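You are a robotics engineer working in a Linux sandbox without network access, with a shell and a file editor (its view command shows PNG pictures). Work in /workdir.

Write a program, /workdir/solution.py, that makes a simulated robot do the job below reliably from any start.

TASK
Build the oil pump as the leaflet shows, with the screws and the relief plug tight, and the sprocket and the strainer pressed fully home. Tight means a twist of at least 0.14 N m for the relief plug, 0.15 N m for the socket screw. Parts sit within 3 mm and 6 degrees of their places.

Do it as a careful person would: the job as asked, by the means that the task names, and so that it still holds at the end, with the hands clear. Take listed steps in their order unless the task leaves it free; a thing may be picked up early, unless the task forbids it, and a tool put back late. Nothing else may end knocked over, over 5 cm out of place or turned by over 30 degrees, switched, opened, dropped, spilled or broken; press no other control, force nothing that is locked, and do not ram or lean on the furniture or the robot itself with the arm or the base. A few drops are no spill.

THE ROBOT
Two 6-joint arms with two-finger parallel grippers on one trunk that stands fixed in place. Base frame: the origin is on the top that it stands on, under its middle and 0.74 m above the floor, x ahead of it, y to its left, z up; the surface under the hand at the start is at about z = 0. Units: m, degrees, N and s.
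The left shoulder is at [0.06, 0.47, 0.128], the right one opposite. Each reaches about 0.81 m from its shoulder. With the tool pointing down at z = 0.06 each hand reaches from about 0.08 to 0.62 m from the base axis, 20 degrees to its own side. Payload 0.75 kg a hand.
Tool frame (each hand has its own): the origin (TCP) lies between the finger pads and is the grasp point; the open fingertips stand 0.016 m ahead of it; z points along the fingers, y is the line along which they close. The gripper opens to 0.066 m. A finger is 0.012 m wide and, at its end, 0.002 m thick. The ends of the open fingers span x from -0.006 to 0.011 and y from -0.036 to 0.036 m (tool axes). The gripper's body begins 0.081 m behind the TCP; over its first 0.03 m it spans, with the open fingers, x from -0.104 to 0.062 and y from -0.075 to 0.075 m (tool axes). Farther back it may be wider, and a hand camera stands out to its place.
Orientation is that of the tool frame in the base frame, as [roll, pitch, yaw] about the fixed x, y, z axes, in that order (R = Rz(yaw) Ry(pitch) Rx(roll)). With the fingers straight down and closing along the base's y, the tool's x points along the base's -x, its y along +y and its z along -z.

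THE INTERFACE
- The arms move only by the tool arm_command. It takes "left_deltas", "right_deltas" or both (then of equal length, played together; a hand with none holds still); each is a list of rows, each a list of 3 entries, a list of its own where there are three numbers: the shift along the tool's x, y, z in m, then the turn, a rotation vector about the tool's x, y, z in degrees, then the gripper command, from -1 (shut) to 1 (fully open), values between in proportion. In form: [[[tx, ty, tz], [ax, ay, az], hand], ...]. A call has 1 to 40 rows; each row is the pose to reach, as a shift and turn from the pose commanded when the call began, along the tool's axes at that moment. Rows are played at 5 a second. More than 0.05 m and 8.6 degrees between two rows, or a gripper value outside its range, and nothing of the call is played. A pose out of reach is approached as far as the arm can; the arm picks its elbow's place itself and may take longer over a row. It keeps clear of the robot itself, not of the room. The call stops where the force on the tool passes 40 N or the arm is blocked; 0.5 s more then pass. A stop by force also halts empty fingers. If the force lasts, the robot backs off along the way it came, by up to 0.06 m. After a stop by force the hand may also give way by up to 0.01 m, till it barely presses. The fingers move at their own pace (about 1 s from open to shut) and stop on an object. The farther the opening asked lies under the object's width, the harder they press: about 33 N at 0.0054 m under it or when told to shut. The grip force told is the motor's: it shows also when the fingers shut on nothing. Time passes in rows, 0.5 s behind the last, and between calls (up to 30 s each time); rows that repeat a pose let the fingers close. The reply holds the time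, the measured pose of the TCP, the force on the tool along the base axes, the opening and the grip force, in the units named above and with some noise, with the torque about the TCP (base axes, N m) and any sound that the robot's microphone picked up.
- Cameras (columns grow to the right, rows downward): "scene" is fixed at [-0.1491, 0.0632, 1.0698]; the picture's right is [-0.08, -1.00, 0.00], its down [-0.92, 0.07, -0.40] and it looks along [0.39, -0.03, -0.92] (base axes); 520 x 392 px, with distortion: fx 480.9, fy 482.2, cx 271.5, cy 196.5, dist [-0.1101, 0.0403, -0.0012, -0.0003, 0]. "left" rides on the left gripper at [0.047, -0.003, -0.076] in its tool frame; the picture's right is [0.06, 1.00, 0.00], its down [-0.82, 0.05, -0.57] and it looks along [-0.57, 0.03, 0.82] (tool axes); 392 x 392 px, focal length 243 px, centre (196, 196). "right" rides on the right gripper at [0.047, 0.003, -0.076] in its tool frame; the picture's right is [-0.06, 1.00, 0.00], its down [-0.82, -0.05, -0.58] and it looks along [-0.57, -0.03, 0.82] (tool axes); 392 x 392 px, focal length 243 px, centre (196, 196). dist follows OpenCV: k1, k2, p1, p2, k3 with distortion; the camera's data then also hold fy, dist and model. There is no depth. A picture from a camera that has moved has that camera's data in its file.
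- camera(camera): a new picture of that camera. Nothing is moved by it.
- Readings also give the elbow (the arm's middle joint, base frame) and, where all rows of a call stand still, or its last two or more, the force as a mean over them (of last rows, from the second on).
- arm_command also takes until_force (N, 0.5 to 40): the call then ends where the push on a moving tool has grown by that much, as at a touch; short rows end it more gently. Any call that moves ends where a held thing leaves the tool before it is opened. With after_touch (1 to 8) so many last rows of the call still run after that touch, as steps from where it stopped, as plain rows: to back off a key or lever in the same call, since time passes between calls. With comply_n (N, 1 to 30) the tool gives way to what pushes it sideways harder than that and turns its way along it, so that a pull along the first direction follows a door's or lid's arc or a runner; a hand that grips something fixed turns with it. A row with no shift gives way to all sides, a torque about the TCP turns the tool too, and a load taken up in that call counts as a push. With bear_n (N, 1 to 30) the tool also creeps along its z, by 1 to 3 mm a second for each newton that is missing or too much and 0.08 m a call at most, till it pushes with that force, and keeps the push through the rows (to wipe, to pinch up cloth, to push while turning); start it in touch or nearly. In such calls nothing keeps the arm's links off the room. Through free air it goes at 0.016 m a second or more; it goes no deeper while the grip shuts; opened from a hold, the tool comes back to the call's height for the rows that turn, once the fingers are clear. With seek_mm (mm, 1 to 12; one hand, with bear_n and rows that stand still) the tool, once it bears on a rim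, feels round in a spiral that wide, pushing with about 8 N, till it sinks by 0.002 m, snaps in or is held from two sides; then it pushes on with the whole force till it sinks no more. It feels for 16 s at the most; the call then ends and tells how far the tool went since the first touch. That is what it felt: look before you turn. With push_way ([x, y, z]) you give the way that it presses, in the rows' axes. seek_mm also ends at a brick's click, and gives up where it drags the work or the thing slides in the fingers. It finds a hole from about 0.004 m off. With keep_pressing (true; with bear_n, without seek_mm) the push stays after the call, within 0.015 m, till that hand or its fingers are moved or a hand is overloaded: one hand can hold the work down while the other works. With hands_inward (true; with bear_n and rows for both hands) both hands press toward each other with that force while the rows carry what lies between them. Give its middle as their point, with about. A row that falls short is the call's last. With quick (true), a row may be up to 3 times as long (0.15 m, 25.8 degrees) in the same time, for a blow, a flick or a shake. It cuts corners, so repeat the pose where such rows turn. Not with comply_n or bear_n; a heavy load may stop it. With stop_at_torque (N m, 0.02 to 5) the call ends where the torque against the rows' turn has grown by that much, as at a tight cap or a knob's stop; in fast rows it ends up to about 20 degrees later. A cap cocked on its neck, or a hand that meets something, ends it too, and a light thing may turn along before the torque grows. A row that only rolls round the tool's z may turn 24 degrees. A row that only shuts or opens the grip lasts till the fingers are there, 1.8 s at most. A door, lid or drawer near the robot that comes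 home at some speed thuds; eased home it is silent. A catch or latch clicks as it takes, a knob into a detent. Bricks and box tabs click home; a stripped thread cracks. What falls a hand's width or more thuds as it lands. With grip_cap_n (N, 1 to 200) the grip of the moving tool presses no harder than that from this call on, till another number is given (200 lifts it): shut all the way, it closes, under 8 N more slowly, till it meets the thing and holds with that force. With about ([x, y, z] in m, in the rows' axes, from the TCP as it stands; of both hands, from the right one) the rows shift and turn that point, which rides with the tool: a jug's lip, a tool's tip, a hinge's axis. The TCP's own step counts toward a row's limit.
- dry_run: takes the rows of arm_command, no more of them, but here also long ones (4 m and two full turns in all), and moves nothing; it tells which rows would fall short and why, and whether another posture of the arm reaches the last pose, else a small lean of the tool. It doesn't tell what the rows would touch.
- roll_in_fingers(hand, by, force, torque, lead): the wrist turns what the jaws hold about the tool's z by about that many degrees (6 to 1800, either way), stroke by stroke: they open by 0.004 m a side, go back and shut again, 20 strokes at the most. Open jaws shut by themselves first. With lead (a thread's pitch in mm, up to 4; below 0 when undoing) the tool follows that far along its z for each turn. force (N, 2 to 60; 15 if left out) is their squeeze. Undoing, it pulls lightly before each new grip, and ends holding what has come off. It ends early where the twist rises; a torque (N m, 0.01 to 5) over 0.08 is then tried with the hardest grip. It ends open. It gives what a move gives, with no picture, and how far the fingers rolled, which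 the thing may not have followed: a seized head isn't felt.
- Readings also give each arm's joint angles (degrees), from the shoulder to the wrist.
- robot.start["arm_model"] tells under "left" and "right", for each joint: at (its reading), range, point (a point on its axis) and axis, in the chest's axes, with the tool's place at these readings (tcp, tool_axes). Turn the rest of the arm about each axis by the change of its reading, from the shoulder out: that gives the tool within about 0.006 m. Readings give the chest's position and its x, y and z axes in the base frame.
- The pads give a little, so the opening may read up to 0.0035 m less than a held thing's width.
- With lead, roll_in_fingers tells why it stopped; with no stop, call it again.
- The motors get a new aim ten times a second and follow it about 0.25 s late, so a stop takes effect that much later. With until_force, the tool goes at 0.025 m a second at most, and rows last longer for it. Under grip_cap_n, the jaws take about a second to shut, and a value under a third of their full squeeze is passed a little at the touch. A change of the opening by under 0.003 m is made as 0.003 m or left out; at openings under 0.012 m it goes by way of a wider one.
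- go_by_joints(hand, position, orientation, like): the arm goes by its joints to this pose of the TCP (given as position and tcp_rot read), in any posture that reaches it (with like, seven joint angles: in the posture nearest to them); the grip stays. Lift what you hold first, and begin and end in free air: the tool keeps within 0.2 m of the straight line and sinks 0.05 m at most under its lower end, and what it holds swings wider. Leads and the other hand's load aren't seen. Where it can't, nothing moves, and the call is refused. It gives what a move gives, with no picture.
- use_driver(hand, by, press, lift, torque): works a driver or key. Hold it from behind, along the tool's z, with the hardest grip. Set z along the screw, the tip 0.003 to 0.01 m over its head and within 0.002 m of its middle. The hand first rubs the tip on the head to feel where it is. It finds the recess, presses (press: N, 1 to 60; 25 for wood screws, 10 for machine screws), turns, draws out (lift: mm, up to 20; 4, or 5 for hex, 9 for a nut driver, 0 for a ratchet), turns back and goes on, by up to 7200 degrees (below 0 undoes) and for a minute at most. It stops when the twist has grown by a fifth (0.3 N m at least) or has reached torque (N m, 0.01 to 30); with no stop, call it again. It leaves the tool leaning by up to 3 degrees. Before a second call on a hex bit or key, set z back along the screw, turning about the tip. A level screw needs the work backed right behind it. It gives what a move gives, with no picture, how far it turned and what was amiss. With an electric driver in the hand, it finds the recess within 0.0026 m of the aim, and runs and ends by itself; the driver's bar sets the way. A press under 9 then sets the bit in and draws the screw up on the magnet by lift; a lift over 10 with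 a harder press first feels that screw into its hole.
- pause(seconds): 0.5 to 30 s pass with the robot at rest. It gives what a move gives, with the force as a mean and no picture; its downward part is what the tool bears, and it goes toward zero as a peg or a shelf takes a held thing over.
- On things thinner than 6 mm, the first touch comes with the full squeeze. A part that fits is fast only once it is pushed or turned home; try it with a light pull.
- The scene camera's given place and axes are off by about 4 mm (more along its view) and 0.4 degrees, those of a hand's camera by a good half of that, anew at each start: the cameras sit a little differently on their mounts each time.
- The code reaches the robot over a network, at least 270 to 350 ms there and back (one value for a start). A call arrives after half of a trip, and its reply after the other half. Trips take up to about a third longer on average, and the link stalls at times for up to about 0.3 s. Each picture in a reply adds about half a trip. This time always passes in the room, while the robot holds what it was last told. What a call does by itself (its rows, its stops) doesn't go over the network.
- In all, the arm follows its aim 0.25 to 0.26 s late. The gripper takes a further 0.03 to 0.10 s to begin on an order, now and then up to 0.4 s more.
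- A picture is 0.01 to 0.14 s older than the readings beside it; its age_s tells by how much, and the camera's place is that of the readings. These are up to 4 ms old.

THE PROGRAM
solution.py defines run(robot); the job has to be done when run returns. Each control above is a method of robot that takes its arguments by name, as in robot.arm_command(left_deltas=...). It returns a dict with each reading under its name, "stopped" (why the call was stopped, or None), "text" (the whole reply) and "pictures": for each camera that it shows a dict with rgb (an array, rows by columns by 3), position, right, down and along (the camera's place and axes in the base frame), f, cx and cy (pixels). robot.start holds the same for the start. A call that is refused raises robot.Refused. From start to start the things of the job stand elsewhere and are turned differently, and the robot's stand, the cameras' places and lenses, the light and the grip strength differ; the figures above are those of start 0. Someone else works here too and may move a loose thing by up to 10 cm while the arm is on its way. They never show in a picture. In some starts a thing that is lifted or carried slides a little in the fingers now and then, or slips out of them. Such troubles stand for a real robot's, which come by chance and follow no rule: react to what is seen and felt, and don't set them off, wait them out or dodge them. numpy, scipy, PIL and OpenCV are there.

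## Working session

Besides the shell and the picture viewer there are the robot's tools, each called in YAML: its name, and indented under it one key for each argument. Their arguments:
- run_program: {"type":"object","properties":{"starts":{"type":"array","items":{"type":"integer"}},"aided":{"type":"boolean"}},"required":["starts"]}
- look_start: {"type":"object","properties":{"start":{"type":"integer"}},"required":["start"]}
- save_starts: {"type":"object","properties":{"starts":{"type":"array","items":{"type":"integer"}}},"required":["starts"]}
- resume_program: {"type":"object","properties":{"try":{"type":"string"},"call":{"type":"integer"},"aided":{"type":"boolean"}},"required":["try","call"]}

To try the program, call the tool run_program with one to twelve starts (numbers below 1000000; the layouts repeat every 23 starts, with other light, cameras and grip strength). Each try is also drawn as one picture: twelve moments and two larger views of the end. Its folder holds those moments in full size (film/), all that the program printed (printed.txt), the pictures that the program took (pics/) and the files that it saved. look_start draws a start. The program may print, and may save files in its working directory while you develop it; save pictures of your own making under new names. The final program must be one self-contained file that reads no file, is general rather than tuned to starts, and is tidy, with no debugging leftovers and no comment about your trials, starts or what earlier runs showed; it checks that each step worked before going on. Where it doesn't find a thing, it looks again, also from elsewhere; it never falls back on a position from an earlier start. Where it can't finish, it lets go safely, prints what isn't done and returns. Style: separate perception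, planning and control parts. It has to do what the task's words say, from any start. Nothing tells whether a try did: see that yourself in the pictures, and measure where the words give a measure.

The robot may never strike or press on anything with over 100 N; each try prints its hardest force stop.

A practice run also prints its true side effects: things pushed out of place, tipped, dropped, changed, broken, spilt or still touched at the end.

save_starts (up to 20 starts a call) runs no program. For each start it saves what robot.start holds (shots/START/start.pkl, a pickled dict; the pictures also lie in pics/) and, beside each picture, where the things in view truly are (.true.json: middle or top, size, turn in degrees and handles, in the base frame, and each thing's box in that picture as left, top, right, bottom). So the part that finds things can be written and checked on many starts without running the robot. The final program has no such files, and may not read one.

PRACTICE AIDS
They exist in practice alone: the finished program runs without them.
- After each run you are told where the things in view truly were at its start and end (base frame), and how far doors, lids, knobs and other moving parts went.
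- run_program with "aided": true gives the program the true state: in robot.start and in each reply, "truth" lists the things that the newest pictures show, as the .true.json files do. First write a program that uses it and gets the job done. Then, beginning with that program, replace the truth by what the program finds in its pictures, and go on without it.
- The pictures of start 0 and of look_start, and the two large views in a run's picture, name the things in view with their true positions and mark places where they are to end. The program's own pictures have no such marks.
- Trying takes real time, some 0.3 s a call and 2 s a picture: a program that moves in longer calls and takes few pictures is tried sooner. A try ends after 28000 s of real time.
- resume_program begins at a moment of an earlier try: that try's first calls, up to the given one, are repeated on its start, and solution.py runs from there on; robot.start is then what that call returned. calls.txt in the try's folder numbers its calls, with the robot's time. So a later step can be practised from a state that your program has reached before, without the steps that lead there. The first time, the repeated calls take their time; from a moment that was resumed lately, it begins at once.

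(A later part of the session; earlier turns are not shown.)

```bash
cd /workdir && cat src/00_head.py src/10_geom.py src/20_shape.py src/30_things.py
```

```text
"""Builds the gear oil pump of the leaflet with two soft-jointed arms.

Parts of the program, in order: geometry helpers, shapes of the things, perception, arm control,
planning, and the assembly steps. Lengths are in mm and angles in degrees, except at the robot's interface.
"""
import itertools

import cv2
import numpy as np
from scipy.ndimage import map_coordinates
from scipy.spatial import ConvexHull

# ---------------------------------------------------------------------------------------------------------
# Geometry helpers
# ---------------------------------------------------------------------------------------------------------

UP = np.array([0.0, 0.0, 1.0])


def rotation(vector):
    """Rotation matrix of a rotation vector in degrees."""
    return cv2.Rodrigues(np.radians(np.asarray(vector, float)))[0]


def rotation_vector(R):
    axis = np.array([R[2, 1] - R[1, 2], R[0, 2] - R[2, 0], R[1, 0] - R[0, 1]]) / 2
    sine, cosine = np.linalg.norm(axis), (np.trace(R) - 1) / 2
    if sine < 1e-7:
        return np.degrees(axis if cosine > 0 else cv2.Rodrigues(R)[0].ravel())
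    return axis / sine * np.degrees(np.arctan2(sine, cosine))


def nearest_rotation(M):
    u, _, vt = np.linalg.svd(M)
    return u @ vt


def pose(p=(0, 0, 0), R=None):
    T = np.eye(4)
    T[:3, 3] = p
    if R is not None:
        T[:3, :3] = R
    return T


def flat_pose(x, y, z=0.0, yaw=0.0):
    return pose((x, y, z), rotation((0, 0, yaw)))


def inverse(T):
    return pose(-T[:3, :3].T @ T[:3, 3], T[:3, :3].T)


def apply(T, points):
    return np.asarray(points, float) @ T[:3, :3].T + T[:3, 3]


def shifted(T, shift):
    return pose(T[:3, 3] + shift, T[:3, :3])


def nudged(T, step):
    """The pose shifted by step[:3] and turned about its own origin by step[3:], both in the outer frame."""
    return pose(T[:3, 3] + step[:3], rotation(step[3:]) @ T[:3, :3])


def difference(A, B):
    """The step that takes B to A."""
    return np.r_[A[:3, 3] - B[:3, 3], rotation_vector(A[:3, :3] @ B[:3, :3].T)]


def lever(offset):
    """Turns a step of a body's origin into the step of a point that lies offset from it."""
    M = np.eye(6)
    M[:3, 3:] = np.radians(np.cross(np.eye(3), offset).T)
    return M


def between(A, B, count):
    """So many poses in even steps from A to B, without A."""
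    return [nudged(A, difference(B, A) * (k + 1) / count) for k in range(count)]


def pointing_down(yaw, pitch=0.0):
    """The tool's axes with the fingers down, leaning forward by pitch; its camera is on the side away from yaw."""
    return rotation((0, 0, yaw)) @ rotation((0, -pitch, 0)) @ np.diag([-1.0, 1.0, -1.0])


def yaw_of(T):
    return np.degrees(np.arctan2(T[1, 0] - T[0, 1], T[0, 0] + T[1, 1]))


def tilt_of(T):
    return np.degrees(np.arccos(np.clip(T[2, 2], -1, 1)))


def wrapped(angle, period=360.0):
    return (angle + period / 2) % period - period / 2


def heading(angle):
    return np.array([np.cos(np.radians(angle)), np.sin(np.radians(angle)), 0.0])


def unit(v):
    return v / np.maximum(np.linalg.norm(v, axis=-1, keepdims=True), 1e-9)


def arc(x, y, r, start=0.0, end=360.0, count=None):
    """Points on a circle's arc, counterclockwise."""
    count = count or max(3, int(abs(end - start) / 360 * max(24, 3 * r)) + 1)
    a = np.radians(np.linspace(start, end, count))
    return np.c_[x + r * np.cos(a), y + r * np.sin(a)]


def rectangle(hx, hy, r=0.0, x=0.0, y=0.0):
    """A closed counterclockwise outline with corners of radius r."""
    corners = [arc(x + sx * (hx - r), y + sy * (hy - r), r, a, a + 90, 7 if r else 1)
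               for sx, sy, a in ((1, 1, 0), (-1, 1, 90), (-1, -1, 180), (1, -1, 270))]
    return np.vstack(corners + [corners[0][:1]])


def toothed(count, flank):
    """The closed outline of a wheel with a tooth on its x axis; a flank is (radius, half width) from root to tip."""
    flank = np.asarray(flank, float)
    tooth = np.vstack([flank * (1, -1), flank[::-1]])
    return np.vstack([tooth @ rotation((0, 0, 360 * k / count))[:2, :2].T for k in range(count)] + [tooth[:1]])


# ---------------------------------------------------------------------------------------------------------
# Shapes: what a thing hides, and which of its edges show in which colour channel
# ---------------------------------------------------------------------------------------------------------

BRIGHT, BLUE, RED, GOLD, GREEN, ANY = range(6)


class Shape:
    """A rigid thing as convex solids, edge samples and upright cylinder walls, in its own frame.

    An edge sample has a point, a tangent, an outward direction, a colour channel, a sign that is +1 where
    the channel is higher on the inner side, and a flag for edges that show only where they face away.
    """

    def __init__(self):
        self.solids = []
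        self.samples = np.zeros((0, 12))
        self.walls = []

    def hull(self, points):
        points = np.asarray(points, float)
        planes = np.unique(ConvexHull(points).equations.round(4), axis=0)
        self.solids.append((points, planes))
        return self

    def prism(self, outline, z0, z1):
        return self.hull([(x, y, z) for x, y in outline for z in (z0, z1)])

    def cylinder(self, x, y, r, z0, z1):
        return self.prism(arc(x, y, r, count=17), z0, z1)

    def edge(self, outline, z, channel, sign, spacing=2.0, count=None, far_only=False):
        """Samples a level edge whose inner side lies to the left."""
        outline = np.asarray(outline, float)
        steps = np.diff(outline, axis=0)
        along = np.r_[0, np.cumsum(np.linalg.norm(steps, axis=1))]
        count = count or max(2, int(along[-1] / spacing))
        s = (np.arange(count) + 0.5) / count * along[-1]
        points = np.c_[np.interp(s, along, outline[:, 0]), np.interp(s, along, outline[:, 1]), np.full(count, z)]
        tangent = np.c_[unit(steps[np.searchsorted(along, s) - 1]), np.zeros(count)]
        rows = np.c_[points, tangent, np.cross(tangent, UP), np.tile((channel, sign, far_only), (count, 1))]
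        self.samples = np.vstack([self.samples, rows])
        return self

    def line(self, a, b, outward, channel, sign, count):
        """Samples a straight edge that runs in any direction."""
        a, b = np.asarray(a, float), np.asarray(b, float)
        points = a + (np.arange(count)[:, None] + 0.5) / count * (b - a)
        rest = np.tile([*unit(b - a), *outward, channel, sign, 0], (count, 1))
        self.samples = np.vstack([self.samples, np.c_[points, rest]])
        return self

    def ring(self, x, y, r, z, channel, sign, count=24, far_only=False):
        return self.edge(arc(x, y, r, count=3 * count + 1), z, channel, sign, count=count, far_only=far_only)

    def hole(self, x, y, r, z, count=20):
        return self.ring(x, y, r, z, BRIGHT, -1, count)

    def wall(self, x, y, r, z0, z1, channel, sign):
        self.walls.append((x, y, r, z0, z1, channel, sign))
        return self

    def edges_from(self, eye):
        """All edge samples, with the outlines that the round walls have from this point of view."""
        rows = [self.samples]
        for x, y, r, z0, z1, channel, sign in self.walls:
            to_eye = eye[:2] - (x, y)
            bearing = np.degrees(np.arctan2(to_eye[1], to_eye[0]))
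            spread = np.degrees(np.arccos(min(r / max(np.linalg.norm(to_eye), 1e-6), 1.0)))
            for side in (-1, 1):
                out = heading(bearing + side * spread)
                for z in np.linspace(z0, z1, max(3, int((z1 - z0) / 1.2))):
                    rows.append([[x + r * out[0], y + r * out[1], z, *UP, *out, channel, sign, 0]])
        return np.vstack(rows)

    def hides(self, eye, points):
        """Which of the points lie behind or inside the thing, all in its own frame."""
        hidden = np.zeros(len(points), bool)
        rays = points - eye
        for _, planes in self.solids:
            height = planes[:, :3] @ eye + planes[:, 3]
            rate = rays @ planes[:, :3].T
            rate[np.abs(rate) < 1e-9] = 1e-9
            crossing = -height / rate
            enter = np.where(rate < 0, crossing, 0.0).max(axis=1)
            leave = np.where(rate > 0, crossing, 1.0).min(axis=1)
            hidden |= np.maximum(enter, 0.0) < np.minimum(leave, 1.0) - 1e-4
        return hidden


# ---------------------------------------------------------------------------------------------------------
# The things of the job, each in its own frame: origin under its middle, z up
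# ---------------------------------------------------------------------------------------------------------

PLATE_TOP, BODY_TOP, POCKET_FLOOR, COLLAR_TOP, TRAY_TOP = 8.0, 51.5, 27.0, 63.5, 14.7
SHAFT_AT, IDLER_AT, STRAINER_AT, RELIEF_AT = (0, 16), (0, -16), (0, 78), (0, -78)
DOWELS_AT = [(-31, 16), (31, -16)]
SCREWS_AT = [(29, 45), (-29, -45), (-29, 45), (29, -45)]


def body_shape():
    """The pump body on its blue plate."""
    s = Shape().prism(rectangle(70, 115), 0, PLATE_TOP).prism(rectangle(42, 58, 12.3), PLATE_TOP, BODY_TOP - 1)
    s.edge(rectangle(69.8, 114.7), 0, BLUE, 1, 3.0).edge(rectangle(69.8, 114.7), PLATE_TOP, BLUE, 1, 3.0, far_only=True)
    for x in (-58, 58):
        for y in (-103, 103):
            s.cylinder(x, y, 7.2, PLATE_TOP, 15.5).ring(x, y, 8.3, 9.0, BLUE, -1, 16)
    flank = np.vstack([[(19, -58)], arc(29.7, -45.7, 12.3, 270, 360), arc(29.7, 45.7, 12.3, 0, 90), [(19, 58)]])
    lobe = np.vstack([[(16, 58)], arc(0, 78, 16, 0, 180), [(-16, 58)]])
    for side in (1, -1):
        s.prism(lobe * side, PLATE_TOP, BODY_TOP).edge(lobe * side, PLATE_TOP, BLUE, -1, 3.0)
        s.edge(flank * side, BODY_TOP, BRIGHT, 1).edge(flank * side, PLATE_TOP, BLUE, -1, 3.0)
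        s.edge(arc(*SHAFT_AT, 19.9, -25, 205) * side, BODY_TOP, BRIGHT, -1)
    for x, y in SCREWS_AT + DOWELS_AT:
        s.hole(x, y, 4.05, BODY_TOP, 16)
    s.edge(lobe, BODY_TOP, BRIGHT, 1).hole(*STRAINER_AT, 8.45, BODY_TOP, 24)
    s.cylinder(*RELIEF_AT, 15, BODY_TOP, COLLAR_TOP).ring(*RELIEF_AT, 15.1, COLLAR_TOP, BRIGHT, 1, 30)
    return s.hole(*RELIEF_AT, 6.9, COLLAR_TOP)


def tray_shape(half_width):
    s = Shape().prism(rectangle(90, half_width), 0, 3.6).prism(rectangle(70, half_width), 0, TRAY_TOP)
    s.edge(rectangle(90, half_width), 0, RED, 1, 2.5)
    for side in (1, -1):
        end = np.array([(72, -half_width), (90, -half_width), (90, half_width), (72, half_width)])
        s.edge(end * side, 3.6, RED, 1, 2.5, far_only=True)
        s.edge(np.array([(67, half_width), (-67, half_width)]) * side, TRAY_TOP, RED, 1, 2.5, far_only=True)
        s.cylinder(80 * side, 0, 7.2, 0, 11).ring(80 * side, 0, 8.3, 4.6, RED, -1)
    return s


def rod_shape(length):
    return Shape().cylinder(0, 0, 6, 0, length).ring(0, 0, 5.95, length - 1.4, BRIGHT, 1)


def with_teeth(shape, z):
    outline = toothed(9, [(11.95, 2.8), (15.5, 2.7), (18.3, 1.4)])
    return shape.cylinder(0, 0, 17, z, z + 24).edge(outline, z + 23.8, BRIGHT, 1, count=135)


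def pin_shape():
    return rod_shape(37).wall(0, 0, 5.9, 13, 35, ANY, 0)


def drive_gear_shape():
    return with_teeth(rod_shape(92).wall(0, 0, 5.9, 50, 88, ANY, 0), 13)


def idler_gear_shape():
    return with_teeth(Shape(), 0).hole(0, 0, 5.95, 23.6)


def dowel_shape():
    return Shape().cylinder(0, 0, 4, 0, 24).ring(0, 0, 3.6, 22.9, ANY, 0, 16, far_only=True).wall(0, 0, 3.9, 13, 22, ANY, 0)


def piston_shape():
    return Shape().cylinder(0, 0, 7, 0, 22).ring(0, 0, 7.1, 21.3, BRIGHT, 1)


def spring_shape():
    return Shape().cylinder(0, 0, 6, 0, 21).ring(0, 0, 5.9, 20.5, GREEN, 1, far_only=True).wall(0, 0, 6.1, 12, 20, GREEN, 1)


def plug_shape():
    head = arc(0, 0, 13.8, count=7)
    return Shape().cylinder(0, 0, 7, 0, 9).prism(head, 9, 20).edge(head, 18.9, BRIGHT, 1, count=48)


def cover_shape():
    rib = np.array([(-3.1, 2), (-3.1, -41), (3.1, -41), (3.1, 2)])
    s = Shape().prism(rectangle(42, 58, 12), 0, 9.2).edge(rectangle(41.9, 57.6, 11.9), 9.2, BRIGHT, 1, count=150)
    for x, y in SCREWS_AT:
        s.hole(x, y, 4.5, 9.2, 16)
    for x, y in DOWELS_AT:
        s.hole(x, y, 4.3, 9.2, 16)
    s.cylinder(*SHAFT_AT, 13.6, 9.2, 26.7).ring(*SHAFT_AT, 13.6, 26.6, BRIGHT, 1, 30).hole(*SHAFT_AT, 6.2, 26.6)
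    return s.prism(rib, 9.2, 18.3).edge(rib, 18.3, BRIGHT, 1, count=30).edge(rib, 9.2, BRIGHT, -1, count=30)


def screw_shape():
    s = Shape().cylinder(0, 0, 4, 0, 20).cylinder(0, 0, 6.5, 20, 28)
    return s.ring(0, 0, 6.5, 27.5, BRIGHT, 1).hole(0, 0, 3.1, 27.5, 12)


def seal_shape():
    return Shape().cylinder(0, 0, 12, 0, 8).ring(0, 0, 12.3, 6.5, RED, 1, 30).ring(0, 0, 5.9, 6.5, RED, -1)


def sprocket_shape():
    s = Shape().cylinder(0, 0, 24, 0, 6).edge(toothed(20, [(23.2, 2.6), (27, 0.8)]), 5.7, BRIGHT, -1, count=160)
    return s.cylinder(0, 0, 12.8, 6, 18).ring(0, 0, 12.8, 17.6, BRIGHT, 1).hole(0, 0, 6.05, 17.6)


def strainer_shape():
    s = Shape().cylinder(0, 0, 8, 0, 68).wall(0, 0, 7.9, 22, 64, ANY, 0).ring(0, 0, 11, 15.6, BRIGHT, 1)
    return s.cylinder(0, 0, 25, 68, 80).ring(0, 0, 25.1, 80, BRIGHT, 1, 48).ring(0, 0, 25, 67.8, ANY, 0, 48)


def fingers_shape(opening):
    """The fingers in the tool's frame."""
    s = Shape()
    for side in (1, -1):
        def section(half, inner, outer, z):
            return [(x, side * (opening / 2 + y), z) for x in (-half, half) for y in (inner, outer)]

        s.hull(section(3.5, 0, 2.2, 16) + section(7.8, 0.2, 3.6, 14) + section(15, 3.4, 17, -18))
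        s.hull(section(15, 3.4, 17, -18) + section(27, 6.5, 24, -46))
        s.hull(section(27, 6.5, 24, -46) + section(28, 7, 29, -56) + section(24, 7, 29, -81))
    return s


def finger_edges(opening):
    """The edges of the fingers that the hand's camera sees."""
    s = Shape()
    for side in (1, -1):
        for a, b, outward, count in (((7.73, 3.44, 14), (14.31, 16.93, -18), (1, 0, 0.3), 40),
                                     ((-3.13, 0.26, 14), (-20.89, 5.19, -35), (0, -side, 0), 50),
                                     ((2.2, 0.08, 16.23), (-2.2, 0.08, 16.23), (0, -side, 0), 8)):
            s.line(*(np.array([a, b]) + (0, opening / 2, 0)) * (1, side, 1), outward, BRIGHT, -1, count)
    return s
```

```bash
cd /workdir && cat src/40_view.py src/45_fit.py src/60_chain.py src/62_calibration.py
```

```text
# ---------------------------------------------------------------------------------------------------------
# Perception: pictures and edge fitting
# ---------------------------------------------------------------------------------------------------------

class View:
    """One picture with its lens, split into the colour channels that the edge search uses."""

    MIX = np.array([[0.33, 0.45, 0.22], [-0.8, 0.0, 0.8], [1.0, -1.0, 0.0], [0.4, 0.3, -0.7], [-1.0, 1.0, 0.0]])

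    def __init__(self, picture):
        self.rgb = np.asarray(picture["rgb"], np.float32)
        self.focal = np.array([picture["f"], picture.get("fy", picture["f"])], float)
        self.centre = np.array([picture["cx"], picture["cy"]], float) - 0.5
        self.dist = np.asarray(picture.get("dist", np.zeros(5)), float)
        axes = np.array([picture["right"], picture["down"], picture["along"]]).T
        self.told_pose = pose(np.asarray(picture["position"]) * 1000, nearest_rotation(axes))
        self.smooth = cv2.GaussianBlur(self.rgb, (0, 0), 0.6)
        self.height, self.width = self.rgb.shape[:2]
        self.free = np.ones((self.height, self.width), np.uint8)

    def project(self, points):
        """Pixels of points given in the camera's frame."""
        x = points[..., :2] / np.maximum(points[..., 2:], 1.0)
        if self.dist.any():
            k1, k2, p1, p2, k3 = self.dist
            r2 = np.minimum((x ** 2).sum(-1, keepdims=True), 2.0)
            cross = 2 * x[..., :1] * x[..., 1:]
            x = x * (1 + r2 * (k1 + r2 * (k2 + r2 * k3))) + cross * (p1, p2) + (r2 + 2 * x ** 2) * (p2, p1)
        return x * self.focal + self.centre

    def rays(self, pixels):
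        """Directions of pixels in the camera's frame."""
        K = np.array([[self.focal[0], 0, self.centre[0]], [0, self.focal[1], self.centre[1]], [0, 0, 1]])
        x = cv2.undistortPoints(np.asarray(pixels, float).reshape(-1, 1, 2), K, self.dist).reshape(-1, 2)
        return np.c_[x, np.ones(len(x))]

    def silhouette(self, shape, in_camera, margin=0):
        mask = np.zeros_like(self.free)
        for points, _ in shape.solids:
            pixels = self.project(apply(in_camera, points)).clip(-2000, 2000)
            cv2.fillConvexPoly(mask, cv2.convexHull(np.int32(pixels.round())), 1)
        if margin:
            mask = cv2.dilate(mask, cv2.getStructuringElement(cv2.MORPH_ELLIPSE, (2 * margin + 1,) * 2))
        return mask

    def is_free(self, pixels, free=None):
        free = self.free if free is None else free
        column, row = np.int32(pixels[..., 0].round()), np.int32(pixels[..., 1].round())
        inside = (column >= 3) & (column < self.width - 3) & (row >= 3) & (row < self.height - 3)
        return inside & (free[row.clip(0, self.height - 1), column.clip(0, self.width - 1)] > 0)

    def colours(self, pixels):
        flat = pixels.reshape(-1, 2)
        values = [map_coordinates(self.smooth[..., c], (flat[:, 1], flat[:, 0]), order=1, mode="nearest")
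                  for c in range(3)]
        return np.stack(values, -1).reshape(pixels.shape[:-1] + (3,))

    def place_edges(self, edges, in_camera):
        """Pixels of edge samples and their outward normals in the picture."""
        points = apply(in_camera, edges[:, :3])
        pixels = self.project(points)
        tangent = unit(self.project(points + 0.1 * edges[:, 3:6] @ in_camera[:3, :3].T) - pixels)
        outward = self.project(points + 0.1 * edges[:, 6:9] @ in_camera[:3, :3].T) - pixels
        normals = np.c_[tangent[:, 1], -tangent[:, 0]]
        return pixels, normals * np.sign((normals * outward).sum(1) + 1e-12)[:, None]

    def edge_responses(self, edges, pixels, normals, reach, step=0.5):
        """How much each place along each normal looks like the wanted edge: (offsets, responses)."""
        offsets = np.arange(-reach - 1, reach + 1.01, step)
        sideways = np.array([-0.8, 0.8])[:, None, None, None] * np.c_[-normals[:, 1], normals[:, 0]][:, None]
        colours = self.colours(pixels[:, None] + offsets[:, None] * normals[:, None] + sideways).mean(0)
        gap = int(round(1 / step))
        drop = colours[:, :-2 * gap] - colours[:, 2 * gap:]
        channel, sign = edges[:, 9].astype(int), edges[:, 10:11]
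        response = np.einsum("nkc,nc->nk", drop, self.MIX[np.minimum(channel, GREEN)])
        response = np.where(sign == 0, np.abs(response), response * sign)
        response[channel == ANY] = np.linalg.norm(drop[channel == ANY], axis=2) / 1.5
        return offsets[gap:-gap], response

    def find_edges(self, edges, pixels, normals, reach):
        """The offset along each normal to the likeliest edge, and that edge's contrast."""
        offsets, response = self.edge_responses(edges, pixels, normals, reach)
        mid = response[:, 1:-1]
        peaks = (mid >= response[:, :-2]) & (mid > response[:, 2:])
        merit = np.where(peaks, np.sqrt(np.maximum(mid, 0)), 0) * np.exp(-0.5 * (offsets[1:-1] / reach) ** 2)
        rows, best = np.arange(len(edges)), merit.argmax(1) + 1
        a, b, c = response[rows, best - 1], response[rows, best], response[rows, best + 1]
        fraction = np.clip(0.5 * (a - c) / np.minimum(a - 2 * b + c, -1e-6), -0.5, 0.5)
        return offsets[best] + fraction * (offsets[1] - offsets[0]), np.where(merit.max(1) > 0, b, 0.0)


class Thing:
    """A shape, where it is believed to be, and how well that is known (an information matrix of its pose)."""

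    def __init__(self, name, shape, at=None, spread=None):
        self.name, self.shape = name, shape
        self.pose = np.eye(4) if at is None else at
        self.information = None if spread is None else information_of(spread)


def information_of(spread):
    return np.diag(1.0 / np.asarray(spread, float) ** 2)


def visible_edges(view, camera, things, blockers=()):
    """The edge samples of each thing, in its own frame, that this camera pose can see."""
    eye, found = camera[:3, 3], []
    for thing in things:
        local_eye = apply(inverse(thing.pose), eye)
        edges = thing.shape.edges_from(local_eye)
        points = apply(inverse(camera) @ thing.pose, edges[:, :3])
        faces_away = ((local_eye - edges[:, :3]) * edges[:, 6:9]).sum(1) < 0
        found.append(edges[view.is_free(view.project(points)) & (points[:, 2] > 20) & (faces_away | (edges[:, 11] == 0))])
    probes = np.vstack([apply(t.pose, e[:, :3] + 0.7 * e[:, 6:9] + 0.5 * UP) for t, e in zip(things, found)])
    seen = np.ones(len(probes), bool)
    for thing in [*things, *blockers]:
        back = inverse(thing.pose)
        seen[seen] = ~thing.shape.hides(apply(back, eye), apply(back, probes[seen]))
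    return [e[keep] for e, keep in zip(found, np.split(seen, np.cumsum([len(e) for e in found])[:-1]))]


class Fit:
    """Moves the camera, some things, or both, till their edges lie on those of the picture."""

    EDGE_NOISE = 0.8
    MIN_CONTRAST = 7.0

    def __init__(self, view, camera, things, camera_information=None, moving=(), blockers=()):
        self.view, self.camera, self.blockers = view, camera, blockers
        self.things = [Thing(t.name, t.shape, t.pose) for t in things]
        self.moving = [things.index(t) for t in moving]
        self.priors = [(t.pose, t.information) for t in moving]
        self.priors.append((camera, information_of([1e-4] * 6) if camera_information is None else camera_information))
        self.bloom = 0.0
        self.covariance, self.matched, self.expected = None, {}, {}

    def run(self, reaches, camera=None):
        """Searches within each reach in turn, from the believed camera pose or from the given one."""
        edges, self.camera = None, self.camera if camera is None else camera
        for turn, reach in enumerate(reaches):
            if edges is None or turn == len(reaches) // 2:
                edges = visible_edges(self.view, self.camera, self.things, self.blockers)
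            self.improve(edges, reach)
        return self

    def improve(self, edges, reach):
        size = 6 * len(self.priors) + 1
        rows, offsets, weights = [np.zeros((0, size))], [[]], [[]]
        for index, (thing, own) in enumerate(zip(self.things, edges)):
            self.expected[thing.name], self.matched[thing.name] = len(own), 0
            if not len(own):
                continue
            in_camera = inverse(self.camera) @ thing.pose
            pixels, normals = self.view.place_edges(own, in_camera)
            swell = own[:, 10] * (own[:, 9] == BRIGHT)
            offset, contrast = self.view.find_edges(own, pixels + normals * (self.bloom * swell)[:, None], normals, reach)
            seen = apply(in_camera, own[:, :3])
            pull = np.c_[normals, -(normals * seen[:, :2]).sum(1) / seen[:, 2]] * self.view.focal[0] / seen[:, 2:]
            pull, points = pull @ self.camera[:3, :3].T, apply(thing.pose, own[:, :3])
            J = np.zeros((len(own), size))
            J[:, -7:-1] = -np.c_[pull, np.radians(np.cross(points - self.camera[:3, 3], pull))]
            J[:, -1] = swell
            if index in self.moving:
                k = 6 * self.moving.index(index)
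                J[:, k:k + 6] = np.c_[pull, np.radians(np.cross(points - thing.pose[:3, 3], pull))]
            strong = contrast > self.MIN_CONTRAST
            self.matched[thing.name] = int((strong & (np.abs(offset) < 0.8)).sum())
            rows.append(J)
            offsets.append(offset)
            weights.append(strong * np.minimum(contrast / 30, 1))
        self.solve(np.vstack(rows), np.concatenate(offsets), np.concatenate(weights) / self.EDGE_NOISE ** 2, reach)

    def solve(self, J, offsets, weights, reach):
        poses = [self.things[i].pose for i in self.moving] + [self.camera]
        prior, pull = np.zeros((J.shape[1],) * 2), np.zeros(J.shape[1])
        for k, (now, (before, information)) in enumerate(zip(poses, self.priors)):
            block = slice(6 * k, 6 * k + 6)
            prior[block, block], pull[block] = information, information @ difference(before, now)
        prior[-1, -1] = 1 / 0.15 ** 2
        pull[-1] = -prior[-1, -1] * self.bloom
        step = np.zeros(J.shape[1])
        for scale in (1.0, 0.5, 0.3, 0.25):
            w = weights / (1 + ((offsets - J @ step) / max(scale * reach, 0.45)) ** 2)
            H = prior + J.T @ (J * w[:, None])
            step = np.linalg.solve(H, pull + J.T @ (w * offsets))
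        for k, index in enumerate(self.moving):
            self.things[index].pose = nudged(poses[k], step[6 * k:6 * k + 6])
        self.camera, self.bloom = nudged(self.camera, step[-7:-1]), self.bloom + step[-1]
        self.covariance = np.linalg.inv(H)

    def share(self, *things):
        """Which part of the edges that should show was found, of the given things or of all."""
        names = [t.name for t in things or self.things]
        return sum(self.matched[n] for n in names) / max(sum(self.expected[n] for n in names), 1)

    def count(self):
        return sum(self.matched.values())

    def pose_of(self, thing):
        return next(t.pose for t in self.things if t.name == thing.name)

    def covariance_of(self, thing):
        k = 6 * [self.things[i].name for i in self.moving].index(thing.name)
        return self.covariance[k:k + 6, k:k + 6]


def edge_evidence(view, edges, pixels, normals, blur):
    """How well blurred edges support each of many placements (pixels: placements by samples by 2)."""
    soft = cv2.GaussianBlur(view.rgb, (0, 0), blur)
    channels = np.concatenate([soft @ view.MIX.T.astype(np.float32), soft.mean(2, keepdims=True)], axis=2)
    slope_y, slope_x = np.gradient(channels, axis=(0, 1))
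    column = np.int32(pixels[..., 0] + 0.5).clip(0, view.width - 1)
    row = np.int32(pixels[..., 1] + 0.5).clip(0, view.height - 1)
    channel, sign = edges[:, 9].astype(int), edges[:, 10]
    drop = -(slope_x[row, column, channel] * normals[..., 0] + slope_y[row, column, channel] * normals[..., 1])
    drop = np.where(sign == 0, np.abs(drop), drop * sign)
    return (np.tanh(np.maximum(drop, 0) * blur / 12) * view.is_free(pixels)).mean(-1)


def best_apart(candidates, scores, distance, count):
    """Indices of the best candidates that differ from each other by more than the distance."""
    scores, chosen = scores.astype(float), []
    while len(chosen) < count and np.isfinite(scores).any():
        chosen.append(int(scores.argmax()))
        scores[np.abs(candidates - candidates[chosen[-1]]).max(1) <= distance] = -np.inf
    return chosen


def likely_turns(view, camera, things, span, count):
    """Camera poses, turned by up to span from the given one, from which the things' edges show best."""
    edges = visible_edges(view, camera, things)
    local = [apply(inverse(camera) @ t.pose, e[:, :3]) for t, e in zip(things, edges)]
    normals = [view.place_edges(e, inverse(camera) @ t.pose)[1] for t, e in zip(things, edges)]
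    if sum(map(len, edges)) < 30:
        return []
    some = slice(None, None, max(1, sum(map(len, edges)) // 200))
    edges, local, normals = (np.vstack(a)[some] for a in (edges, local, normals))
    pan, roll = np.arange(-span, span + 0.1, 0.7), np.arange(-0.7 * span, 0.7 * span + 0.1, 1.4)
    turns = np.array([(a, b, c) for a in pan for b in pan for c in roll])
    matrices = np.array([rotation(t) for t in turns])
    scores = edge_evidence(view, edges, view.project((local @ matrices).astype(np.float32)), normals, 2.5)
    return [camera @ pose(R=matrices[i]) for i in best_apart(turns, scores, 1.5, count)]


# ---------------------------------------------------------------------------------------------------------
# Control: the arm's kinematics, and what the cameras teach about its errors
# ---------------------------------------------------------------------------------------------------------

class Chain:
    """The six joints of one arm, from the model that the robot tells."""

    JOINTS = [0, 1, 3, 4, 5, 6]

    def __init__(self, model, chest):
        self.at = np.array(model["at"], float)[self.JOINTS]
        self.limits = np.array(model["range"], float)[self.JOINTS]
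        self.points = apply(chest, np.array(model["point"])[self.JOINTS] * 1000)
        self.axes = unit(np.array(model["axis"], float)[self.JOINTS]) @ chest[:3, :3].T
        self.tool = chest @ pose(np.array(model["tcp"]) * 1000, nearest_rotation(np.array(model["tool_axes"]).T))

    def place(self, joints):
        """The tool's pose, and a point and the axis of each joint."""
        T, points, axes = np.eye(4), [], []
        for point, axis, turn in zip(self.points, self.axes, joints - self.at):
            points.append(apply(T, point))
            axes.append(T[:3, :3] @ axis)
            R = rotation(axis * turn)
            T = T @ pose(point - R @ point, R)
        return T @ self.tool, np.array(points), np.array(axes)

    def jacobian(self, joints):
        tool, points, axes = self.place(joints)
        return np.vstack([np.radians(np.cross(axes, tool[:3, 3] - points)).T, axes.T])

    def solve(self, target, joints):
        """Joint angles near the given ones for a tool pose, or None if it is out of reach."""
        for _ in range(40):
            miss = difference(target, self.place(joints)[0])
            if np.abs(miss).max() < 0.002:
                return joints
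            J = self.jacobian(joints)
            step = np.linalg.solve(J.T @ J + 1e-4 * np.eye(6), J.T @ miss)
            joints = joints + step * min(1.0, 20 / np.abs(step).max())
        return None

    def gravity_loads(self, joints):
        """The turning effect of the arm's own weight on each joint, in rough N m."""
        tool, points, axes = self.place(joints)
        masses = ((1, (points[1] + points[2]) / 2, 0.8), (2, points[3], 0.7), (4, apply(tool, (-10, 0, -105)), 0.7))
        loads = np.zeros(6)
        for last, centre, mass in masses:
            loads[:last + 1] -= 0.0098 * mass * (np.cross(centre - points, UP) * axes).sum(1)[:last + 1]
        return loads


class Calibration:
    """A Kalman filter on how the tool's true pose differs from the one that the motors tell.

    Its states are joint offsets, gear errors, sag under the arm's weight, the places of the arm's foot and of
    the tool, link lengths, and last a local rest that fades as the hand moves away from its latest fix.
    """

    SPREAD = np.r_[[1.2] * 3, [3.0] * 3, [0.3] * 6, [0.12] * 2, 7, 7, 3, 0.5, 0.5, 1.2, [0.7] * 3, [0.15] * 3, [1.3] * 3]
    LOCAL = np.array([0.6, 0.6, 0.6, 0.15, 0.15, 0.15])
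    PICTURE = np.array([0.1, 0.1, 0.1, 0.04, 0.04, 0.04])

    def __init__(self, chain):
        self.chain = chain
        self.states = np.zeros(len(self.SPREAD) + 6)
        self.covariance = np.diag(np.r_[self.SPREAD, self.LOCAL] ** 2)
        self.last_fix = np.eye(4)

    def linearised(self, joints):
        """The tool's pose with the joint offsets alone, each state's effect on it, and the local rest's share."""
        joints = joints + self.states[:6]
        tool, points, axes = self.chain.place(joints)
        J = self.chain.jacobian(joints)
        links = np.c_[[unit(points[2] - points[1]), unit(points[4] - points[2]), axes[1]], np.zeros((3, 3))].T
        effects = np.c_[J, J * np.radians(joints), (J * self.chain.gravity_loads(joints))[:, 1:3],
                        lever(tool[:3, 3] - points[0]), np.kron(np.eye(2), tool[:3, :3]), links, np.eye(6)]
        away = difference(tool, self.last_fix) / np.repeat([120.0, 60.0], 3)
        return tool, effects, np.exp(-0.5 * away @ away)

    def faded(self, share):
        keep = np.r_[np.ones(len(self.SPREAD)), [share] * 6]
        fresh = np.r_[np.zeros(len(self.SPREAD)), self.LOCAL ** 2 * (1.01 - share ** 2)]
        return self.states * keep, self.covariance * np.outer(keep, keep) + np.diag(fresh)

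    def predict(self, joints):
        """The true pose of the tool at these joint readings, and its covariance."""
        tool, effects, share = self.linearised(joints)
        states, covariance = self.faded(share)
        return nudged(tool, effects[:, 6:] @ states[6:]), effects @ covariance @ effects.T + np.diag(self.PICTURE ** 2)

    def learn(self, joints, seen, seen_covariance):
        """Takes in a pose that a picture has refined from the predicted one."""
        expected, expected_covariance = self.predict(joints)
        self.last_fix, effects, share = self.linearised(joints)
        states, covariance = self.faded(share)
        gain = covariance @ effects.T @ np.linalg.inv(expected_covariance)
        self.states = states + gain @ difference(seen, expected)
        self.covariance = covariance - gain @ (expected_covariance - seen_covariance) @ gain.T

    def expect_change(self):
        """Loosens the local rest, as after a change of load."""
        self.covariance[-6:, -6:] += np.diag(self.LOCAL ** 2)

    def joints_for(self, target, near):
        """The joint readings at which the tool is truly at the target, or None if it is out of reach."""
        joints = self.chain.solve(target, near)
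        for _ in range(3):
            if joints is None:
                return None
            miss = difference(target, self.predict(joints)[0])
            joints = self.chain.solve(nudged(self.chain.place(joints)[0], miss), joints)
        return joints
```

```bash
cd /workdir && cat src/65_arm.py src/67_eye.py dev/rec.py dev/scrap.py dev/build.sh
```

```text
class Friction:
    """Learns, for each joint, the band within which its aim may lead it without moving it."""

    def __init__(self):
        self.centre, self.band = np.zeros(6), np.array([0.25, 0.75, 0.35, 0.22, 0.25, 0.22])
        self.covariance = np.tile(np.diag([0.3 ** 2, 0.07 ** 2]), (6, 1, 1))

    def expect_change(self, spread):
        self.covariance[:, 0, 0] += spread ** 2

    def learn(self, lead, moved):
        """A joint that has moved trails its aim by the band's half width; one at rest by no more than that."""
        self.expect_change(min(0.02 + 0.004 * np.linalg.norm(moved), 0.25))
        off = lead - self.centre
        ways = np.where(np.abs(moved) > 0.3, np.sign(moved), np.sign(off) * (np.abs(off) > self.band + 0.1))
        for joint in np.flatnonzero(ways):
            h, P = np.array([1.0, ways[joint]]), self.covariance[joint]
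            gain = P @ h / (h @ P @ h + 0.17 ** 2)
            change = gain * (off[joint] - ways[joint] * self.band[joint])
            self.centre[joint] += change[0]
            self.band[joint] = max(self.band[joint] + change[1], 0.12)
            self.covariance[joint] = P - np.outer(gain, h @ P)


class Arm:
    """Moves one arm to true poses, against the friction and the softness of its joints."""

    FULL_OPENING = 66.0
    SHOULDER = 1
    SCATTER = np.array([0.1, 0.1, 0.12, 0.1, 0.1, 0.1])
    STIFFNESS = np.radians([43, 265, 227, 10, 37, 10.4])

    def __init__(self, robot, side):
        self.robot, self.side, start = robot, side, robot.start
        chest = pose(np.array(start["chest position"]) * 1000, nearest_rotation(np.array(start["chest axes"]).T))
        self.chain = Chain(start["arm_model"][side], chest)
        self.calibration, self.friction = Calibration(self.chain), Friction()
        self.note(start)
        self.aim, self.asked_opening = self.joints, self.FULL_OPENING

    def note(self, reply):
        """Takes in the readings of a reply."""
        def reading(name):
            return np.array(reply[f"{self.side}_{name}"], float)

        roll, pitch, yaw = reading("tcp_rot")
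        axes = rotation((0, 0, yaw)) @ rotation((0, pitch, 0)) @ rotation((roll, 0, 0))
        self.joints = reading("joint angles")[Chain.JOINTS]
        self.note_pose(pose(reading("position") * 1000, axes))
        self.opening, self.squeeze = float(reading("opening")) * 1000, float(reading("finger_force"))
        self.force, self.torque, self.reply = reading("ft_force"), reading("torque"), reply

    def note_pose(self, read):
        """Sharpens the coarse joint readings with the reading of the tool's pose."""
        self.read, J = read, self.chain.jacobian(self.joints)
        miss = difference(read, self.chain.place(self.joints)[0])
        self.joints = self.joints + np.linalg.solve(J.T @ J + 0.5 * np.eye(6), J.T @ miss)

    def tool(self):
        return self.calibration.predict(self.joints)[0]

    def play(self, aims, **options):
        """Commands these joint angles, one set to a row; tells whether all rows were played."""
        grip = 2 * self.asked_opening / self.FULL_OPENING - 1
        for first in range(0, len(aims), 20):
            part, back = aims[first:first + 20], inverse(self.chain.place(self.aim)[0])
            steps = [back @ self.chain.place(aim)[0] for aim in part]
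            rows = [[(s[:3, 3] / 1000).tolist(), rotation_vector(s[:3, :3]).tolist(), grip] for s in steps]
            self.note(self.robot.arm_command(**{self.side + "_deltas": rows}, **options))
            self.aim = part[-1]
            if self.reply["stopped"]:
                return False
        return True

    def rows_to(self, last, aim, stride):
        """Even steps from one aim to another, none longer than the stride or than a row may turn."""
        count = 1
        while True:
            aims = np.linspace(last, aim, count + 1)
            poses = [self.chain.place(a)[0] for a in aims]
            steps = np.array([difference(b, a) for a, b in zip(poses, poses[1:])]).reshape(-1, 2, 3)
            over = (np.linalg.norm(steps, axis=2) / (stride, 8.0)).max()
            if over <= 1:
                return list(aims[1:])
            count = int(np.ceil(count * over))

    def follow(self, path, stride=40.0, free=True, **options):
        """Goes through these joint readings, each joint being led by its friction."""
        aims, path = [self.aim], [self.joints, *path]
        for here, there in zip(path, path[1:]):
            lead = self.friction.centre + self.friction.band * np.clip((there - here) / 0.1, -1, 1)
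            aims += self.rows_to(aims[-1], there + lead, stride)
        done = self.play(aims[1:] + aims[-1:], **options)
        if done and free:
            self.friction.learn(self.aim - self.joints, path[-1] - path[-2])
        return done

    def nudge(self, change, extra=0.0):
        """Moves some joints a little, and leaves the aim in the middle of their friction, where they hold still."""
        rest = self.joints + change + self.friction.centre
        push = rest + np.sign(change) * (self.friction.band + extra)
        return self.play(self.rows_to(self.aim, push, 40.0) + [push, push, rest])

    def dip_way(self, point):
        """How a point of the tool moves for each mm that the shoulder alone raises it, and the turn for that."""
        motion = lever(self.tool()[:3, :3] @ point)[:3] @ self.chain.jacobian(self.joints)[:, self.SHOULDER]
        return motion / motion[2], np.eye(6)[self.SHOULDER] / motion[2]

    def correction(self, miss, point, tolerance):
        """The change of joints that best makes up for a miss at a point of the tool, moving few of them."""
        J = lever(self.tool()[:3, :3] @ point) @ self.chain.jacobian(self.joints) / tolerance[:, None]
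        miss, options = miss / tolerance, []
        for used in list(itertools.product((0, 1), repeat=6))[1:]:
            change = np.linalg.lstsq(J * used, miss, rcond=None)[0] * used
            options.append((np.sum((J @ change - miss) ** 2) + 0.5 * np.sum((J * self.SCATTER * used) ** 2), change))
        return min(options, key=lambda option: option[0])[1]

    def line_up(self, target, point, heights, sideways=0.25, turn=0.6, tries=14):
        """Brings a point of the tool to where a dip of the shoulder takes it to its place in the target pose.

        It ends between the two heights over that place, and gives the sideways miss that is left.
        """
        tolerance, extra = np.array([sideways, sideways, 0.8, 0.8, 0.8, turn]), np.zeros(6)
        for attempt in range(tries + 1):
            tool, way = self.tool(), self.dip_way(point)[0]
            miss = np.r_[apply(target, point) - apply(tool, point), difference(target, tool)[3:]]
            inside = heights[0] <= -miss[2] <= heights[1]
            miss[:3] += way * (-miss[2] if inside else np.mean(heights))
            if attempt == tries or (inside and np.hypot(*miss[:2]) < sideways and (np.abs(miss[3:]) < 1.5 * tolerance[3:]).all()):
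                return np.hypot(*miss[:2])
            before, change = self.joints, self.correction(miss, point, tolerance)
            self.nudge(change, extra)
            done = (self.joints - before) * np.sign(change)
            extra = np.where(change == 0, extra, (extra + 0.4 * (np.abs(change) - done).clip(-0.2, 0.2)).clip(-0.2, 0.4))

    def dip(self, point, depth):
        """Lowers a point of the tool by the shoulder alone, which leaves no sideways scatter."""
        return self.nudge(-depth * self.dip_way(point)[1])

    def bear(self, force, point):
        """Pushes with a point of the tool, each joint being led by as much as it will give."""
        J = lever(self.tool()[:3, :3] @ point)[:3] @ self.chain.jacobian(self.joints)
        give = np.degrees(J.T @ force) / 1000 / self.STIFFNESS
        aim = self.joints + self.friction.centre + give
        return self.play(list(np.linspace(self.aim, aim, 5)[1:]) + [aim] * 3)


class Eye:
    """The camera of one hand: finds its own place on the hand, the hand's place in the room, and things."""

    def __init__(self, robot, arm):
        self.robot, self.arm = robot, arm
        self.told_mount = inverse(arm.read) @ View(robot.start["pictures"][arm.side]).told_pose
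        self.mount, self.mount_information = self.told_mount, information_of([2.5] * 3 + [0.25] * 3)

    def shoot(self):
        """A new picture, with the fingers masked."""
        view = View(self.robot.camera(camera=self.arm.side)["pictures"][self.arm.side])
        self.arm.note_pose(view.told_pose @ inverse(self.told_mount))
        view.free = 1 - view.silhouette(fingers_shape(self.arm.opening), inverse(self.mount), 3)
        return view

    def camera(self):
        """The camera's believed pose and the covariance of that."""
        tool, covariance = self.arm.calibration.predict(self.arm.joints)
        to_camera = lever(tool[:3, :3] @ self.mount[:3, 3])
        return tool @ self.mount, to_camera @ covariance @ to_camera.T

    def learn_mount(self):
        """Finds the camera's place from the outline of the empty fingers; tells whether that showed well."""
        view = self.shoot()
        view.free[:] = 1
        fingers = Thing("fingers", finger_edges(self.arm.opening))
        fit = Fit(view, self.mount, [fingers], self.mount_information).run((16, 10, 6, 4, 3, 2, 2))
        if fit.share() > 0.6:
            self.mount, self.mount_information = fit.camera, np.linalg.inv(fit.covariance[:6, :6])
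        return fit.share() > 0.6

    def fix(self, view, things, moving=(), blockers=()):
        """Refines the camera's pose on things whose place is known; gives the fit, or None if they don't show."""
        camera, covariance = self.camera()
        spread = np.sqrt(np.diag(covariance))
        doubt = spread[3:].max() + spread[:3].max() / 3
        starts = [camera] + (likely_turns(view, camera, things, min(3 * doubt, 8), 3) if doubt > 1 else [])
        reaches = (9, 6, 4, 3, 2, 2) if doubt > 0.4 else (5, 3, 2, 2)
        fits = [Fit(view, camera, things, np.linalg.inv(covariance), moving, blockers).run(reaches, c) for c in starts]
        fit = max(fits, key=Fit.count)
        if fit.share() < 0.45 or fit.count() < 30:
            return None
        tool = fit.camera @ inverse(self.mount)
        to_tool = lever(tool[:3, 3] - fit.camera[:3, 3])
        self.arm.calibration.learn(self.arm.joints, tool, to_tool @ fit.covariance[-7:-1, -7:-1] @ to_tool.T)
        return fit




# ---- development harness ----
import pickle, time, os, sys, traceback
np.set_printoptions(precision=2, suppress=True, linewidth=190)
class Recorder:
    def __init__(s, robot):
        s.robot, s.start, s.Refused, s.log = robot, robot.start, robot.Refused, []
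        s.truth = robot.start.get('truth')
    def __getattr__(s, name):
        def call(**kw):
            try: r = getattr(s.robot, name)(**kw)
            except s.Refused as e:
                s.log.append((name, kw, ('refused', str(e)))); raise
            s.log.append((name, kw, r)); return r
        return call
    def save(s): pickle.dump((s.start, s.log), open('rec.pkl', 'wb'))
LOG = []
def log(*a):
    with open('log.txt', 'a') as f: print(*a, file=f)
def run(robot):
    rec = Recorder(robot)
    try: experiment(rec)
    except Exception: print(traceback.format_exc()[-1200:])
    finally:
        rec.save(); pickle.dump(LOG, open('log.pkl', 'wb'))
class Scrap:
    def __init__(s, robot):
        s.robot=robot
        s.tr=tr={t['name']:t for t in robot.start['truth']}
        sh=np.array(tr['hex key']['centre'])*1000-[307,-178,70]; sh[2]=0
        s.body=Thing('body',body_shape(),flat_pose(255+sh[0],95+sh[1])); s.lt=Thing('lt',tray_shape(55),flat_pose(255+sh[0],320+sh[1])); s.rt=Thing('rt',tray_shape(56),flat_pose(255+sh[0],-140+sh[1]))
        s.things=[s.body,s.lt,s.rt]; s.P={}
        for n,f,t,x,y,z in (('pin',pin_shape,s.lt,45,-25,4),('drive',drive_gear_shape,s.lt,45,30,4),('strainer',strainer_shape,s.lt,-45,30,4),('dowel0',dowel_shape,s.lt,-48,-30,4),('dowel1',dowel_shape,s.lt,-8,-30,4),
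             ('piston',piston_shape,s.rt,20,36,4),('spring',spring_shape,s.rt,20,0,4),('plug',plug_shape,s.rt,-30,-38,9),('screw0',screw_shape,s.rt,-48,36,4),('screw1',screw_shape,s.rt,-14,36,4),('screw2',screw_shape,s.rt,-48,0,4),('screw3',screw_shape,s.rt,-14,0,4)):
            s.P[n]=Thing(n,f(),t.pose@flat_pose(x,y,z,-90)); s.things.append(s.P[n])
        s.L,s.R=Arm(robot,'left'),Arm(robot,'right'); s.eyes={a.side:Eye(robot,a) for a in (s.L,s.R)}; s.held={}
    def go(s,a,*Ts,**kw):
        qs=[];q=a.joints
        for T in Ts:
            q=a.calibration.joints_for(T,q); qs.append(q)
            if q is None: raise RuntimeError(f'unreachable {T[:3,3]}')
        return a.follow(qs,**kw)
    def line(s,a,T,**kw):
        return s.go(a,*between(a.tool(),T,max(1,int(np.linalg.norm(T[:3,3]-a.tool()[:3,3])/15))),**kw)
    def grip(s,a,w,**kw):
        a.asked_opening=w; a.play([a.aim]*6,**kw); log('grip',w,a.opening,a.squeeze,a.reply['stopped'])
    def look(s,a,tag,moving=()):
        e=s.eyes[a.side]; v=e.shoot(); c0=e.camera()[0]; bl=[]
        if a.side in s.held: p,H=s.held[a.side]; bl=[Thing('h',p.shape,a.tool()@H)]
        f=e.fix(v,s.things+[m for m in moving if m not in s.things],moving,bl)
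        log(len(s.robot.log),'look',tag,None if f is None else (round(f.share(),2),f.count(),difference(f.camera@inverse(e.mount),c0@inverse(e.mount))))
        if f:
            for m in moving: log('  moved',m.name,difference(f.pose_of(m),m.pose),round(f.share(m),2)); m.pose=f.pose_of(m)
        LOG.append((tag,a.side,s.robot.log[-1][2],e.camera()[0],e.mount,a.opening,[(t.name,t.pose) for t in s.things],[(t.name,t.pose) for t in ([Thing(p.name,None,bl[0].pose)] if bl else [])]))
        return v
    def over(s,a,p,yaw,pitch,dist):
        Rt=pointing_down(yaw,pitch); C=pose((0,0,0),Rt)@s.eyes[a.side].mount
        d=unit(C[:3,:3]@[0,-0.15,1]); return pose(np.array(p)-d*dist-C[:3,3],Rt)
    def prepare(s,arms):
        s.go(s.R,pose((200,-350,270),pointing_down(0))); s.go(s.L,pose((200,300,270),pointing_down(0)))
        for a in arms:
            k=1 if a is s.L else -1
            s.go(a,pose((150,300*k,200),pointing_down(0,-20)))
            for w in (66,25): s.grip(a,w); s.eyes[a.side].learn_mount()
            s.grip(a,66); s.go(a,pose((200,300*k,230),pointing_down(0)))
            for yaw,pitch,d in ((-60*k,0,270),(-90*k,10,200)):
                s.go(a,s.over(a,s.body.pose[:3,3]+(0,0,40),yaw,pitch,d)); s.look(a,'body')
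            s.go(a,pose((200,300*k,210),pointing_down(0)))
    def settle(s,a,T,point=(0,0,16),tol=0.5,n=6):
        point=np.array(point,float)
        for k in range(n):
            e=apply(a.tool(),point)-apply(T,point)
            if np.hypot(*e[:2])<tol and abs(e[2])<1: break
            a.play(a.aims_along([a.correction(T,point,1/np.array([.3,.3,.8,.7,.7,1.0]))]))
        log('settle',k,apply(a.tool(),point)-apply(T,point),difference(a.tool(),T)[3:])
    def high(s,a,T,z=190):
        t=a.tool(); s.go(a,shifted(t,(0,0,max(z-t[2,3],0))),shifted(T,(0,0,max(z-T[2,3],0))),T)
    def pick(s,a,part,point,Rt,width,clear,room=12,**kw):
        T=pose(apply(part.pose,point)-Rt[:,2]*16,Rt)
        s.high(a,shifted(T,(0,0,clear+35))); s.look(a,'pick far',[part] if part.information is not None else [])
        s.grip(a,min(66,width+room)); T=pose(apply(part.pose,point)-Rt[:,2]*16,Rt)
        s.line(a,shifted(T,(0,0,clear+4))); s.settle(a,shifted(T,(0,0,clear+4)),tol=1); s.look(a,'pick near',[part] if part.information is not None else [])
        T=pose(apply(part.pose,point)-Rt[:,2]*16,Rt)
        s.line(a,shifted(T,(0,0,2))); s.settle(a,T); s.grip(a,0,**kw)
        if part in s.things: s.things.remove(part)
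        s.held[a.side]=(part,inverse(a.tool())@part.pose); s.look(a,'gripped'); s.held[a.side]=(part,inverse(a.tool())@part.pose); log('in hand',s.held[a.side][1][:3,3])
        for h in (5,10,18): s.go(a,shifted(T,(0,0,h)),free=False); log('lift',difference(a.tool(),T)[:3],a.force,a.opening)
        s.line(a,shifted(T,(0,0,50))); s.look(a,'lifted')
    def bring(s,a,goal,yaw,rise,z=190):
        """goal: part pose at the mouth"""
        part,H=s.held[a.side]
        if yaw is not None: goal=goal@flat_pose(0,0,0,yaw)
        T=goal@inverse(H)
        s.high(a,shifted(T,(0,0,rise+12)),z); s.look(a,'place far')
        s.go(a,shifted(T,(0,0,rise+3))); s.settle(a,shifted(T,(0,0,rise)),H[:3,3],1); s.look(a,'place near'); s.settle(a,shifted(T,(0,0,rise)),H[:3,3])
        return T
    def descend(s,a,T,hs):
        for h in hs:
            ok=s.go(a,shifted(T,(0,0,h)),free=False); log(len(s.robot.log),'down',h,difference(a.tool(),T),a.force,a.opening,'' if ok else a.reply['text'][:300], sound(a.reply))
            if not ok: break
    def let_go(s,a,w,rest):
        part,H=s.held.pop(a.side); s.grip(a,w); log(sound(a.reply)); part.pose=rest; s.things.append(part)
        s.line(a,shifted(a.tool(),(0,0,35))); s.grip(a,66); s.look(a,'released'); s.truth(part.name)
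    def truth(s,name=''):
        for t in s.robot.log[-1][2].get('truth',[]):
            c=np.array(t['centre'])*1000-s.body.pose[:3,3]
            if abs(c[1])<100 and abs(c[0])<80: log('   truth',t['name'],c,t['yaw'],t['tilt'],t['foot_top_z'])
    def save(s,name):
        import copyreg
        r=s.robot
        for o in (s,s.L,s.R,*s.eyes.values()): o.robot=None
        def plain(o,depth=0): return o
        sys.modules.setdefault(__name__,type(sys)(__name__)).__dict__.update({k:v for k,v in globals().items() if isinstance(v,type)})
        pickle.dump(s,open(name+'.pkl','wb')); log('saved',name,'after call',len(r.log))
        for o in (s,s.L,s.R,*s.eyes.values()): o.robot=r
def restore(robot,path):
    sys.modules.setdefault(__name__,type(sys)(__name__)).__dict__.update({k:v for k,v in globals().items() if isinstance(v,type)})
    s=pickle.load(open(path,'rb'))
    for o in (s,s.L,s.R,*s.eyes.values()): o.robot=robot
    return s
def sound(r): return ' '.join(l for l in r['text'].split('\n') if not l.startswith(('left_','right_','clock','chest','left joints allow','right joints allow')))[:400]
#!/bin/bash
# build.sh -> final program ; build.sh a b -> src + dev/rec.py + dev/a.py + dev/b.py
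cd /workdir
cat src/*.py > solution.py
if [ -n "$1" ]; then cat dev/rec.py >> solution.py; for f in "$@"; do cat dev/$f.py >> solution.py; done; fi
python -m py_compile solution.py && wc -l solution.py
```

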